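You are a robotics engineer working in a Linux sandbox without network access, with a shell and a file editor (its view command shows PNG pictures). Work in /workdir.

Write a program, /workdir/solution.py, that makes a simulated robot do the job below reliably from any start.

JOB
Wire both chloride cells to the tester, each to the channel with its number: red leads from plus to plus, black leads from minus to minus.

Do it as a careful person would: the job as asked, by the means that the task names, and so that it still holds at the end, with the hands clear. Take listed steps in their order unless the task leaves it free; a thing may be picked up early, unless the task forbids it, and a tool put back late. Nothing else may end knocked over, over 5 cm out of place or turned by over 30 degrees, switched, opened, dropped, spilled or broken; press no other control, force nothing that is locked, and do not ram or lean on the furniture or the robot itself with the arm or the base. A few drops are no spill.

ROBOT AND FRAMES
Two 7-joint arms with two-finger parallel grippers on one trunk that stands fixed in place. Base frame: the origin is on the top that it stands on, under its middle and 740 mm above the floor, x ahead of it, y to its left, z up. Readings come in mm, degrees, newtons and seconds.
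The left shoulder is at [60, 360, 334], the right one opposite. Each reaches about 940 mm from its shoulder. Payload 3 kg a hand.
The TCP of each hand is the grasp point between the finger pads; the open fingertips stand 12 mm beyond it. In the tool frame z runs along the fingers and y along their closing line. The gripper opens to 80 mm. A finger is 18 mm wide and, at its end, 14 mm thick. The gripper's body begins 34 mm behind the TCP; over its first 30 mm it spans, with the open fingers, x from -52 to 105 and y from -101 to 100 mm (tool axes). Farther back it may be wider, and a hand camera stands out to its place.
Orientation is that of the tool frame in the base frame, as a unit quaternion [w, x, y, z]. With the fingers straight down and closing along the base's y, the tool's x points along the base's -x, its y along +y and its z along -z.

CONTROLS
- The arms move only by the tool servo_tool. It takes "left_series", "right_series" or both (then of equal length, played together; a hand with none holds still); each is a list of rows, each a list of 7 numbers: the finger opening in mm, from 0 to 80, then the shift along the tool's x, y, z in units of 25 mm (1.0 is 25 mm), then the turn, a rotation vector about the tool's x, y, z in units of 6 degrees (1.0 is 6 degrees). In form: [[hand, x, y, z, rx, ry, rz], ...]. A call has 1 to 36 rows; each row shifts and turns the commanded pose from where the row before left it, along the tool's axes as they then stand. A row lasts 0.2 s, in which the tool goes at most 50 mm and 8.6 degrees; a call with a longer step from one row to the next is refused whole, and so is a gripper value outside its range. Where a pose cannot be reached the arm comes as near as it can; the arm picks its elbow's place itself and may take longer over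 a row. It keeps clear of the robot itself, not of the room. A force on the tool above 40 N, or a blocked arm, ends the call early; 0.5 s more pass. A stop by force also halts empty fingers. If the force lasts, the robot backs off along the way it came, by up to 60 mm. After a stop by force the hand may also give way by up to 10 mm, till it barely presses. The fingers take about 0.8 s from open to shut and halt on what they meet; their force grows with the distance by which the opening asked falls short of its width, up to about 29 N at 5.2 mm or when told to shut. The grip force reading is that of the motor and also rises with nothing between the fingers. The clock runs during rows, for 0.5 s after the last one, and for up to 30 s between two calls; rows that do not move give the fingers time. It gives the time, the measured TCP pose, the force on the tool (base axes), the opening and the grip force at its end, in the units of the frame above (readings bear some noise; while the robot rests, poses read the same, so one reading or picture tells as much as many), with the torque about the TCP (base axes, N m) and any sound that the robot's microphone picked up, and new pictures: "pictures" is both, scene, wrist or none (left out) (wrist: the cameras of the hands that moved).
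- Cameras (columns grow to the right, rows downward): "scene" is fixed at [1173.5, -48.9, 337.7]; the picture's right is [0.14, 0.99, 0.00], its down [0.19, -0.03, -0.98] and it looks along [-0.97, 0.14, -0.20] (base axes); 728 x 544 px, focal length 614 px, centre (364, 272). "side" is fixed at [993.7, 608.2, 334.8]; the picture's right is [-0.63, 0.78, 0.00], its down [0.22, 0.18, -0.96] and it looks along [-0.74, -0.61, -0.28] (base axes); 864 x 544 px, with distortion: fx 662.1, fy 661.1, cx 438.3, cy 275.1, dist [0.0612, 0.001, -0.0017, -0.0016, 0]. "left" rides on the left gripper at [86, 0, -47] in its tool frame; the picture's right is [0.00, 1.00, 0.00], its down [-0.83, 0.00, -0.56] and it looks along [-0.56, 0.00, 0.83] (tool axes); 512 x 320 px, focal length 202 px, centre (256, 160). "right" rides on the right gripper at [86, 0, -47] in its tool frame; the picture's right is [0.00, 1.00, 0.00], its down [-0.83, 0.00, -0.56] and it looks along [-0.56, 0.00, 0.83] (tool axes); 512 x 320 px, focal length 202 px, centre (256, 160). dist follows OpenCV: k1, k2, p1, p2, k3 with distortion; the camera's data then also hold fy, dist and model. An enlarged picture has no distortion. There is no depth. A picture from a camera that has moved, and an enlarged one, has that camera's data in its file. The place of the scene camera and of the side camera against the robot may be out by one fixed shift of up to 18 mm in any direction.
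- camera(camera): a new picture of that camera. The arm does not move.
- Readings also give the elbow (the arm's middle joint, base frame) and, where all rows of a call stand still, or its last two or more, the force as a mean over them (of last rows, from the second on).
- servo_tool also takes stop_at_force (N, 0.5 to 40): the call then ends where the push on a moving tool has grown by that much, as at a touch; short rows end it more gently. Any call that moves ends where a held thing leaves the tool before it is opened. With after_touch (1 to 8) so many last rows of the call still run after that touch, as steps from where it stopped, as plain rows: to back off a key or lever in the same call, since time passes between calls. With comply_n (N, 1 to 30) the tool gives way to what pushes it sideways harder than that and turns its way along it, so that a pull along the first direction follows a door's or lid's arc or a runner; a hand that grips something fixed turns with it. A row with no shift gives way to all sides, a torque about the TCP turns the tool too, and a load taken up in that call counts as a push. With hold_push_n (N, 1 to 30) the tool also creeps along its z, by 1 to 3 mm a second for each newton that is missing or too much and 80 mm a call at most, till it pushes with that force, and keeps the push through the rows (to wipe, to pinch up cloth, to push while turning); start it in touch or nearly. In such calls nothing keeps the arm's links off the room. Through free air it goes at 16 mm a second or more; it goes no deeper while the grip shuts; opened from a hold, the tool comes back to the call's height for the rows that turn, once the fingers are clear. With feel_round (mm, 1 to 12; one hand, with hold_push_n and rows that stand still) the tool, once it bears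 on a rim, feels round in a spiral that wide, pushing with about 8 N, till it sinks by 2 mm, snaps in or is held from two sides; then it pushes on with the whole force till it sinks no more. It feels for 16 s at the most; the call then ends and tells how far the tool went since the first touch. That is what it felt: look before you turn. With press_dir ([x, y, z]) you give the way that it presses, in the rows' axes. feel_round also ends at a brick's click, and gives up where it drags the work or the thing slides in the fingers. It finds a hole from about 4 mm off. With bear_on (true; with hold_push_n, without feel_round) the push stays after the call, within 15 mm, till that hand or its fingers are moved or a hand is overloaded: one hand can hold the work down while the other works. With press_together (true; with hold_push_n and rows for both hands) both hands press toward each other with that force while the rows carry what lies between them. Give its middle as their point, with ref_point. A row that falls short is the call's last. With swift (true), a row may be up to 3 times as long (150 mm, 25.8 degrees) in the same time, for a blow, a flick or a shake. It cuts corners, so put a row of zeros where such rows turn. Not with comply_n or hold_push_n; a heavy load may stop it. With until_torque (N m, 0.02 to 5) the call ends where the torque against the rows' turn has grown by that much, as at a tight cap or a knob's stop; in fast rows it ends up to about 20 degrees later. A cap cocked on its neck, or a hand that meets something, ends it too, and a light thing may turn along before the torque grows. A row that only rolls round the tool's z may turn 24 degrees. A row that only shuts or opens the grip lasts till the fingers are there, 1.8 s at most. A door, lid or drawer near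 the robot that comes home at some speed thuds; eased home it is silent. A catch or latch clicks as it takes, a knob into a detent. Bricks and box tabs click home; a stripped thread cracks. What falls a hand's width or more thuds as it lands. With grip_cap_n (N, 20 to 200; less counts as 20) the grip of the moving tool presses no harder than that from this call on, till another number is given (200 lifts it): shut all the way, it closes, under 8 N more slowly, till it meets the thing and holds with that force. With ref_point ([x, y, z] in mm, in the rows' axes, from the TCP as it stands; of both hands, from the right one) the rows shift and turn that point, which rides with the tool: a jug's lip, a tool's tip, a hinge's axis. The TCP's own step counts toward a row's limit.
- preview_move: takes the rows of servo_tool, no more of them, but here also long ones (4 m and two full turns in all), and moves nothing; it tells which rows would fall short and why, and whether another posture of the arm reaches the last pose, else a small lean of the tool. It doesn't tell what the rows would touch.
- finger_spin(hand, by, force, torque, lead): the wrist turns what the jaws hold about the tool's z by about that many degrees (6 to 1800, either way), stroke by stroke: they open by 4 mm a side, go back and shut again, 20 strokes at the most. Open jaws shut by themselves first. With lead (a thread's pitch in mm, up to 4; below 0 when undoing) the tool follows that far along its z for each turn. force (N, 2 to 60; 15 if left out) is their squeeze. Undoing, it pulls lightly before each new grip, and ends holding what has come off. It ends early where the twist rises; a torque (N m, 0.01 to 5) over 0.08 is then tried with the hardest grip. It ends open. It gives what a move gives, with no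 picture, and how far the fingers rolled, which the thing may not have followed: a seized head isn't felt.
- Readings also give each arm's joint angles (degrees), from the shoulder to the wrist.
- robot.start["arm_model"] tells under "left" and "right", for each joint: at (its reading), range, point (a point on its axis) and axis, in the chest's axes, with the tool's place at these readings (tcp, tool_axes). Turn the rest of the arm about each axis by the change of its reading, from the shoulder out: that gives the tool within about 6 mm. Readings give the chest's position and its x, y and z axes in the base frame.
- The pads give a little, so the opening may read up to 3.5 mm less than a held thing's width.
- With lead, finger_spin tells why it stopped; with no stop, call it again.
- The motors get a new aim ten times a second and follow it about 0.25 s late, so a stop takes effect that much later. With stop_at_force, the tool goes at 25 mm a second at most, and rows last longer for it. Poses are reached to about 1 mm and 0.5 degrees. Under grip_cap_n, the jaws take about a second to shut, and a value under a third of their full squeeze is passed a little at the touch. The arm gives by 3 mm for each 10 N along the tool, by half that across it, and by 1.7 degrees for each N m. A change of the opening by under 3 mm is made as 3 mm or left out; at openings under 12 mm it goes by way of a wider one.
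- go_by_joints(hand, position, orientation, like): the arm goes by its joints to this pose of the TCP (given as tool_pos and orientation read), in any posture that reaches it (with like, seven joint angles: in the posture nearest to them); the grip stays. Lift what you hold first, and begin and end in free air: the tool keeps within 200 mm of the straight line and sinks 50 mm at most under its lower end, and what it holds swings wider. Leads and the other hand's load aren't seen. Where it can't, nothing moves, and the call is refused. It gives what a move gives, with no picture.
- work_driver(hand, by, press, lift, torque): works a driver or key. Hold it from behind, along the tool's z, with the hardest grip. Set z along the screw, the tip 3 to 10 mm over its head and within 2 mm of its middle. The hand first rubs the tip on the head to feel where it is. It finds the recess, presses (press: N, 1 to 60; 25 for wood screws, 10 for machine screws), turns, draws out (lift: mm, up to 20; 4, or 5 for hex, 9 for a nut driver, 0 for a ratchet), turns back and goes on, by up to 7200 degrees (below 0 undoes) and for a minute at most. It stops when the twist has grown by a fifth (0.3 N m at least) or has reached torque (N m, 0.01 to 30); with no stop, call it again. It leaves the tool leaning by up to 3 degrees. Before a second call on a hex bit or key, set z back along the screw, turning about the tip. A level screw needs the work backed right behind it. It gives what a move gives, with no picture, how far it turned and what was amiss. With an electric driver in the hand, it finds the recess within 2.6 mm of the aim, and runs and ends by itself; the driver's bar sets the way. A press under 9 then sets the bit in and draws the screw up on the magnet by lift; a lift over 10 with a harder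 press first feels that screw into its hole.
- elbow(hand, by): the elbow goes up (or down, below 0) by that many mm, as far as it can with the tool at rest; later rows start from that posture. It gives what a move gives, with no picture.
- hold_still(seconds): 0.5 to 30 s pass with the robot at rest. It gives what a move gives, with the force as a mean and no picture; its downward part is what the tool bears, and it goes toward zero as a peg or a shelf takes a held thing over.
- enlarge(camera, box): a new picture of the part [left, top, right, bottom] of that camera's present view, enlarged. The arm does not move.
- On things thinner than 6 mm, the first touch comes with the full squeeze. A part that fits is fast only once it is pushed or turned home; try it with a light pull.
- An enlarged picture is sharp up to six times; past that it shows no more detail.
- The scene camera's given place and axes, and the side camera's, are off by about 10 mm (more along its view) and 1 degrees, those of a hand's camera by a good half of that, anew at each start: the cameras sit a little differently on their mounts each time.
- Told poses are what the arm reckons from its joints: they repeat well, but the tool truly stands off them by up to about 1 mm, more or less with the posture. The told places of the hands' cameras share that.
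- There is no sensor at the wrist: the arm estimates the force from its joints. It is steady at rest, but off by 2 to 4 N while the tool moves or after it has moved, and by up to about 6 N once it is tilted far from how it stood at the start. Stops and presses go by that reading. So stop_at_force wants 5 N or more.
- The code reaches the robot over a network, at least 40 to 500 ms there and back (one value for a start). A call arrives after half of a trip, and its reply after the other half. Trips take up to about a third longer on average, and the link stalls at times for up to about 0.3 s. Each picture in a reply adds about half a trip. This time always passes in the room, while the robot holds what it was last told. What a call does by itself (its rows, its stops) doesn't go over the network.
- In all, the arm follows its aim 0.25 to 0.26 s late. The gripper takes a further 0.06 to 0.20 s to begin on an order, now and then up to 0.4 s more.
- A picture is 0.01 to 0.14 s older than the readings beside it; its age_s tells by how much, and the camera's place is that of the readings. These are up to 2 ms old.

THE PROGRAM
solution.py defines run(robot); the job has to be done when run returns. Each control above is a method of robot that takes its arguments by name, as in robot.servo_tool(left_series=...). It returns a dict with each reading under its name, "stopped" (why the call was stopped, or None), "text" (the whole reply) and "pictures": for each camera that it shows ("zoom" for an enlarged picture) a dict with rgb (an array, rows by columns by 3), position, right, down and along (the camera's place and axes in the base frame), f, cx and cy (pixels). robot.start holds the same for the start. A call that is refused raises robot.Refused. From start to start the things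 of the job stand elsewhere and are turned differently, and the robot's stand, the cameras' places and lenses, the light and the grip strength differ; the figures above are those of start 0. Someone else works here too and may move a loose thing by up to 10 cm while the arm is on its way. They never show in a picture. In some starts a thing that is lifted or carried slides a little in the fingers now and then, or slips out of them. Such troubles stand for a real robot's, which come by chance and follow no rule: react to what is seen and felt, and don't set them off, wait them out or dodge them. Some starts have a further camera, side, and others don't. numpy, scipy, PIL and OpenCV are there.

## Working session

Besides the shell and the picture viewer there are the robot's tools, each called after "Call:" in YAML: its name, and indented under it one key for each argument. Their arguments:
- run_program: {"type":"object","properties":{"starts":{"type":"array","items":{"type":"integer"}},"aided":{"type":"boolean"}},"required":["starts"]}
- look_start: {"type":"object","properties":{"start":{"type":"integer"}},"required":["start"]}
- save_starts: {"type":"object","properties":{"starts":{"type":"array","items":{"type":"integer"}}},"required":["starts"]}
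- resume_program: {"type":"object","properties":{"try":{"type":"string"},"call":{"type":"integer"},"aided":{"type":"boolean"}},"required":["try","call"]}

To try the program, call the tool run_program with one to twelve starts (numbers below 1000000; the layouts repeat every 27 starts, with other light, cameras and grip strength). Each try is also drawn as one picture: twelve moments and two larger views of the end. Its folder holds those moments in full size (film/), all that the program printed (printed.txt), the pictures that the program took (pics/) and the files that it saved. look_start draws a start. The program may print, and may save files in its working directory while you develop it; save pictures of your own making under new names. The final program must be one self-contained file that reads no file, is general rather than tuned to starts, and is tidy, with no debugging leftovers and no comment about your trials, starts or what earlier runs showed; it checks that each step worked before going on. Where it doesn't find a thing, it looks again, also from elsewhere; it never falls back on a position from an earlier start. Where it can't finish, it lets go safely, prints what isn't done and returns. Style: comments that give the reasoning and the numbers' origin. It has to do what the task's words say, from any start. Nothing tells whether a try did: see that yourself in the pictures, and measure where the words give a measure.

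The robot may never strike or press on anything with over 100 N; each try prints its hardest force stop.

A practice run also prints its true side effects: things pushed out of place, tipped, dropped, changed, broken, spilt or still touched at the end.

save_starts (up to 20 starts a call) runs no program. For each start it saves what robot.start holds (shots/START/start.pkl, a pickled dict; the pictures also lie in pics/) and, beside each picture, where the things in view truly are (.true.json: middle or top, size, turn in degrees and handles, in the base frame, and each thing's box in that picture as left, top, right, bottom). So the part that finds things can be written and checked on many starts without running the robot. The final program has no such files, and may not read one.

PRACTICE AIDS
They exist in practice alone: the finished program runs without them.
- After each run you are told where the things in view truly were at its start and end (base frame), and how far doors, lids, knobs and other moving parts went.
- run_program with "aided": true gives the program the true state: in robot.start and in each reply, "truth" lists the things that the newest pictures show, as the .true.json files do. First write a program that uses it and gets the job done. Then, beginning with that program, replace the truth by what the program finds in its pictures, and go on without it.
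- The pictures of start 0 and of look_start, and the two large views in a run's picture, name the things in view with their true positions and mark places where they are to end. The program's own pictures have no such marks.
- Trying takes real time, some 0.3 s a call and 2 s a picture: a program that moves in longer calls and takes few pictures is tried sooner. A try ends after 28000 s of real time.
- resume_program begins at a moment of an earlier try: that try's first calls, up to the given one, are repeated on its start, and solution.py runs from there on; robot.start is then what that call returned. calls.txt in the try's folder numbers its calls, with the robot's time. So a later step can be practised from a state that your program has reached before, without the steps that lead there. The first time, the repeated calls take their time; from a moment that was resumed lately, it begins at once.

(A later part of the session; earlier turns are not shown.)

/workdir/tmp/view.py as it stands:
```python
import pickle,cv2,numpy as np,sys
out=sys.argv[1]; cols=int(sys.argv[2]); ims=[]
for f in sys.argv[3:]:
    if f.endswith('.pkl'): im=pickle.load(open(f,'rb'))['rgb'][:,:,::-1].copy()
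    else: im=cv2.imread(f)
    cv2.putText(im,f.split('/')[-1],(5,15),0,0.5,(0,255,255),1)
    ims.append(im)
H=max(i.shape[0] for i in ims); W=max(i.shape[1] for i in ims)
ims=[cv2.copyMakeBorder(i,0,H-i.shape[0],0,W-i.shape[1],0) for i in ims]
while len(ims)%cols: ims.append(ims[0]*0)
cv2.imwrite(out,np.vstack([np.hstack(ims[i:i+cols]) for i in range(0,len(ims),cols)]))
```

View /workdir/tmp/v.png

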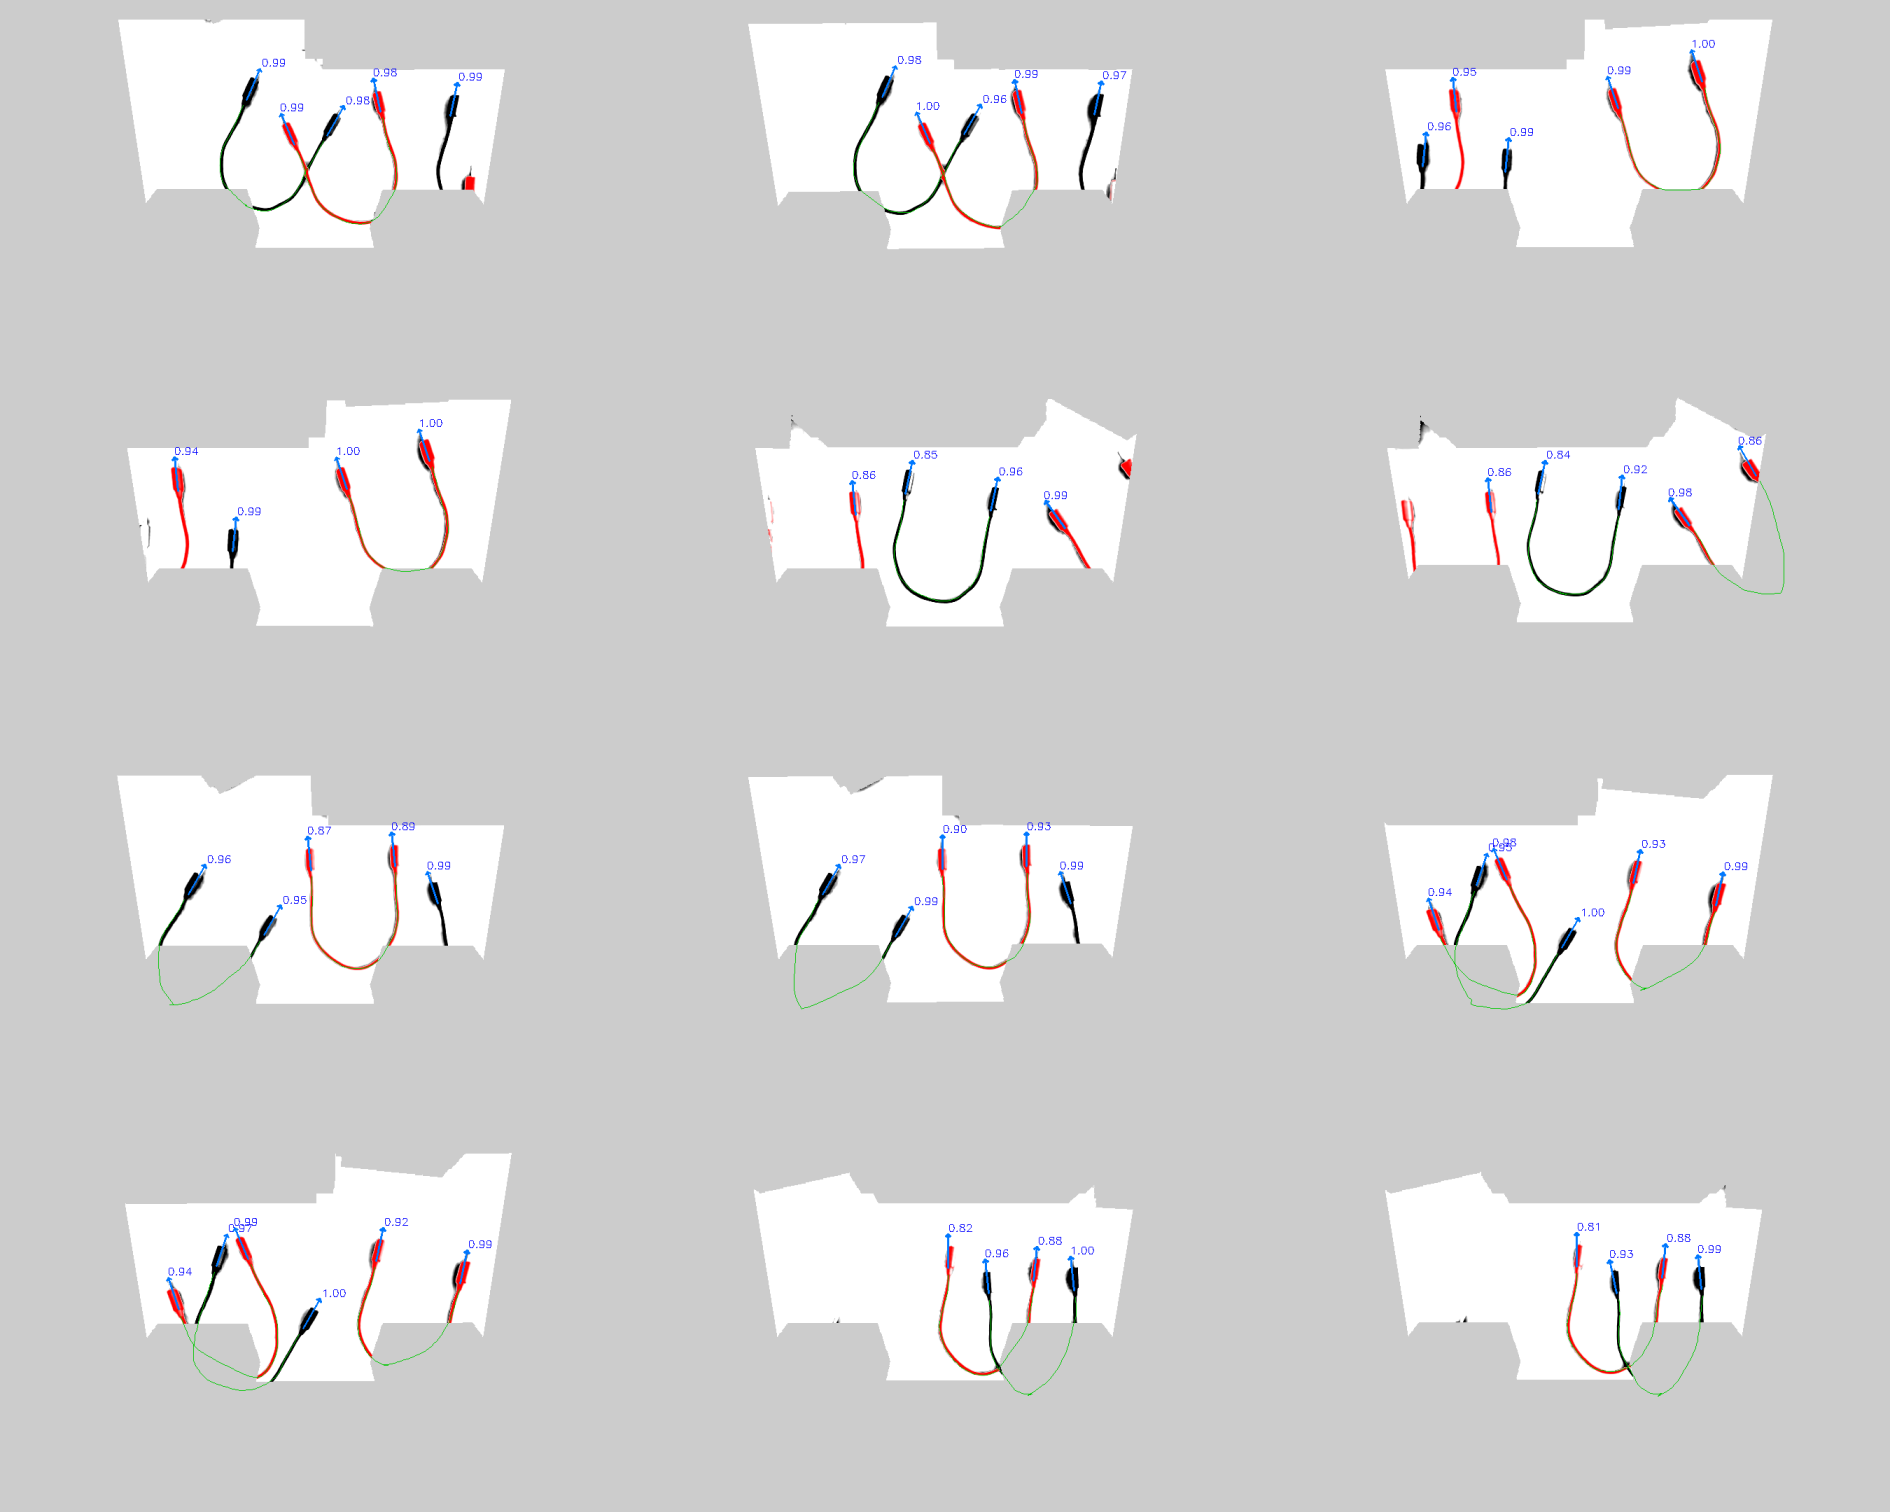

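```bash
cd /workdir && python tmp/view.py tmp/v.png 3 runs/008_start0/a{0,1,3}.pkl runs/008_start0/b{0,1,2}.pkl && cat dev/e7.py dev/e8.py && cat runs/008_start0/printed.txt | cut -c1-330 | head -60
```

```text
def proj(p, X):
    d = np.array(X,float)-p['position']; z = d@p['along']
    return np.array([p['cx']+p['f']*(d@p['right'])/z, p['cy']+p['f']*(d@p['down'])/z])
def campose(g,h):
    p,R=g.pose(h)
    return dict(position=p+R@[86,0,-47], right=R@[0,1,0], down=R@[-.8264,0,-.5632], along=R@[-.5632,0,.8264], f=201.6,cx=256,cy=160)
def zoom(g,h,name,X,k):
    u,v=proj(campose(g,h),X); w,hh=256/k,160/k
    u=np.clip(u,w,512-w); v=np.clip(v,hh,320-hh)
    return g.snap(h,name,[u-w,v-hh,u+w,v+hh])
def tr(robot):
    for t in robot.camera(camera='side')['truth']:
        if (t['name']=='black plug' and t['centre'][2]>20) or (t['name']=='chloride cell' and t['centre'][1]<0): print('   ',t['name'],t['centre'],t['yaw'],t['tilt'],t['foot_top_z'])

def run(robot):
    g = Rig(robot); h='right'
    R=ori(4,38); c=np.array([412.3,-180.2,15.])
    g.move(h,[(c+[0,0,40],R)],grip=24); g.move(h,[(c+[0,0,5],R)],step=15)
    r=g.move(h,[(c+[0,0,-4],R)],step=2,stop_at_force=6); g.show(h)
    g.move(h,[],grip=0,still=3); g.show(h)
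    def pic(n): g.snap(h,n,[171,176,341,282])
    pic('a0')
    g.move(h,[(c+[0,0,30],R)],step=10); pic('a1'); tr(robot)
    R=ori(2,38); n=np.array([np.cos(.035),np.sin(.035),0])
    T0=np.array([298.5,-154.4,53])+42.3*n
    g.move(h,[(T0+n*25,R)],step=15); g.show(h); pic('a2'); tr(robot)
    robot.hold_still(seconds=20); pic('a3'); tr(robot)
    for i,off in enumerate([(0,0,3),(0,0,-3),(0,2.5,2.5)]):
        T=T0+off
        g.move(h,[(T+n*12,R)],step=10); g.move(h,[(T+n*3,R)],step=4,still=1); a=(g.pose(h)[0]-T0).round(1)
        l=g.last=robot.servo_tool(right_series=[[0]*7]*10,hold_push_n=9,feel_round=5,press_dir=(R.T@-n).tolist())
        print(off,a,'->',(g.pose(h)[0]-T0).round(1),l['time_s'],l['right_contact_force'],l['right_gripper_width'],l.get('heard'),l['text'].split('chest axes')[1][52:]); tr(robot)
        g.move(h,[(g.pose(h)[0]+n*35,R)],step=4); g.show(h); tr(robot); pic('b%d'%i)
    g.move(h,[(T0+n*3,R)],step=4,still=1)
    l=g.last=robot.servo_tool(right_series=[[0]*7]*10,hold_push_n=22,feel_round=5,press_dir=(R.T@-n).tolist())
    print('->',(g.pose(h)[0]-T0).round(1),l['time_s'],l['right_contact_force'],l['right_gripper_width'],l.get('heard'),l['text'].split('chest axes')[1][52:]); tr(robot)
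    d=(R.T@n*1.5/25).tolist()
    for i in range(12):
        g.last=robot.servo_tool(right_series=[[0,*d,0,0,0]]+[[0]*7]*2); l=g.last
        print(i,(T0-l['right_tool_pos']).round(1),l['right_contact_force'],l['stopped'],l.get('heard'))
def proj(p, X):
    d = np.array(X,float)-p['position']; z = d@p['along']
    return np.array([p['cx']+p['f']*(d@p['right'])/z, p['cy']+p['f']*(d@p['down'])/z])
def campose(g,h):
    p,R=g.pose(h)
    return dict(position=p+R@[86,0,-47], right=R@[0,1,0], down=R@[-.8264,0,-.5632], along=R@[-.5632,0,.8264], f=201.6,cx=256,cy=160)
def zoom(g,h,name,X,k):
    u,v=proj(campose(g,h),X); w,hh=256/k,160/k
    u=np.clip(u,w,512-w); v=np.clip(v,hh,320-hh)
    return g.snap(h,name,[u-w,v-hh,u+w,v+hh])

def tr(robot,g):
    for t in robot.camera(camera='right')['truth']+robot.camera(camera='side')['truth']:
        if (t['name']=='chloride cell' and t['centre'][1]<0): print('   ',t['name'],t['centre'],t['yaw'],t['tilt'],t['foot_top_z'])
def run(robot):
    g = Rig(robot); h='right'
    R=ori(24,35); c=np.array([162,-108,0])+rot('z',24)@[64,47.5,129]
    a=R[:,2]
    g.move(h,[(c-a*50+[0,0,100],R),(c-a*30,R)],grip=62); g.show(h); g.snap(h,'a')
    g.move(h,[(c,R)],step=4,stop_at_force=8); g.show(h); g.snap(h,'b')
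    g.move(h,[],grip=0,still=3); g.show(h); tr(robot,g)
    d=np.array([np.cos(np.radians(-25)),np.sin(np.radians(-25)),0])
    for i in range(8):
        Rr=g.pose(h)[1]; rv=Rr.T@[0,0,-3/6/2]
        g.last=robot.servo_tool(right_series=[[0,*(Rr.T@d*5/25).tolist(),*rv.tolist()]]*2); g.show(h); print(g.last['stopped'],g.last.get('heard'))
        if i%2: tr(robot,g)
    g.snap(h,'c')
    g.move(h,[],grip=66,still=3); p,R=g.pose(h); g.move(h,[(p-R[:,2]*50,R)],step=10); tr(robot,g)
STOP stopped in row 5 (right hand): the force on the tool changed by as much as was asked; the commanded pose now lies on the row's line, as far along as the tool got
 t 16.0 [413.4, -179.9, 15.2] [-0.325, -0.032, 0.945, -0.012] F [0.2, 1.5, -0.2] T [-0.08, 0.21, 0.07] w 24.1 0.0 q [18.0, 31.2, 4.5, 128.3, 10.6, 57.4, 10.0]
 t 17.4 [413.4, -179.9, 15.2] [-0.325, -0.032, 0.945, -0.012] F [0.2, 1.5, -0.7] T [-0.09, 0.22, 0.1] w 11.8 28.8 q [18.0, 31.2, 4.5, 128.3, 10.6, 57.4, 10.0]
    black plug [397.0, -182.0, 36.0] 94.0 90 [29.0, 43.0]
    chloride cell [235.0, -205.0, 72.0] 92.0 0 [0.0, 144.0]
 t 20.4 [365.9, -151.6, 53.0] [-0.326, -0.019, 0.945, -0.005] F [1.0, 0.0, 0.0] T [0.19, 0.06, -0.18] w 11.8 28.5 q [19.7, 22.3, 7.8, 136.4, 15.1, 57.4, 13.3]
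    black plug [351.0, -152.0, 44.0] 93.0 90 [38.0, 51.0]
    chloride cell [235.0, -205.0, 72.0] 92.0 0 [0.0, 144.0]
    black plug [351.0, -152.0, 44.0] 92.0 90 [37.0, 51.0]
    chloride cell [235.0, -205.0, 72.0] 92.0 0 [0.0, 144.0]
(0, 0, 3) [3.2 0.7 3.1] -> [-5.5 -0.5  3.6] 47.2 [2.4, 1.2, -0.1] 11.8 None ]
stopped in row 10 (right hand): it sank and bears again, or is held from two sides; the commanded pose is now the measured one
    black plug [321.0, -154.0, 47.0] 92.0 86 [38.0, 56.0]
    chloride cell [235.0, -205.0, 72.0] 92.0 0 [0.0, 144.0]
 t 49.8 [370.3, -152.6, 56.5] [-0.324, -0.017, 0.946, -0.005] F [-0.6, 1.1, -0.2] T [-0.17, 0.03, 0.24] w 11.8 28.8 q [19.5, 22.0, 7.7, 136.0, 14.7, 57.8, 13.5]
    black plug [356.0, -153.0, 47.0] 92.0 87 [39.0, 56.0]
    chloride cell [235.0, -205.0, 72.0] 92.0 0 [0.0, 144.0]
(0, 0, -3) [ 3.1  0.  -3. ] -> [-6.2 -1.4 -4.3] 66.2 [1.8, 0.1, -0.9] 11.5 None ]
stopped in row 10 (right hand): it sank and bears again, or is held from two sides; the commanded pose is now the measured one
    black plug [323.0, -155.0, 33.0] 101.0 59 [11.0, 55.0]
    chloride cell [235.0, -205.0, 72.0] 92.0 0 [0.0, 144.0]
 t 68.8 [369.1, -154.0, 48.2] [-0.326, -0.017, 0.945, -0.005] F [-1.3, 0.8, -0.4] T [-0.15, 0.12, 0.1] w 11.5 29.2 q [19.1, 23.3, 7.9, 135.8, 14.6, 57.0, 13.3]
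    black plug [357.0, -154.0, 33.0] 101.0 62 [12.0, 54.0]
    chloride cell [235.0, -205.0, 72.0] 92.0 0 [0.0, 144.0]
(0, 2.5, 2.5) [3.5 2.2 2. ] -> [-28.5   0.9   6.3] 80.5 [1.5, 0.5, 0.1] 11.1 None ]
stopped in row 10 (right hand): it sank and bears again, or is held from two sides; the commanded pose is now the measured one
    black plug [310.0, -152.0, 38.0] 113.0 20 [8.0, 68.0]
    chloride cell [235.0, -205.0, 72.0] 92.0 0 [0.0, 144.0]
 t 83.1 [346.9, -151.0, 59.2] [-0.322, -0.016, 0.947, -0.004] F [-0.8, 0.5, -0.4] T [0.08, 0.03, 0.06] w 11.1 29.0 q [19.4, 19.4, 9.3, 140.2, 16.2, 55.8, 13.9]
    black plug [342.0, -151.0, 38.0] 112.0 25 [8.0, 68.0]
    chloride cell [235.0, -205.0, 72.0] 92.0 0 [0.0, 144.0]
-> [-32.2   2.3  -1.6] 104.2 [7.5, -0.3, 8.8] 11.1 None 0, 1.0]]
    black plug [305.0, -150.0, 30.0] 113.0 20 [0.0, 60.0]
    chloride cell [232.0, -203.0, 72.0] 95.0 0 [0.0, 144.0]
0 [32.3 -2.   2. ] [4.8, 1.2, 4.0] None None
1 [32.1 -1.1  3.3] [1.6, 1.1, 2.4] None None
2 [32.  -1.3  4.1] [-1.2, -0.9, 0.7] None None
3 [30.3 -1.3  4.3] [-2.2, -1.3, 0.8] None None
4 [29.3 -1.1  4.3] [-2.2, -1.2, 0.3] None None
5 [27.8 -1.1  4.4] [-1.8, -1.1, -0.1] None None
6 [26.1 -1.6  4.2] [-2.3, -1.6, -0.2] None None
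7 [24.9 -1.5  4.2] [-1.7, -2.0, -0.1] None None
8 [23.3 -1.9  4.1] [-1.7, -1.2, -0.4] None None
9 [21.7 -1.7  4.3] [-2.8, -1.0, -0.4] None None
10 [20.  -1.5  4.2] [-2.8, -0.1, -0.7] None None
11 [18.1 -1.8  4.2] [-3.2, 0.1, -0.7] None None
```

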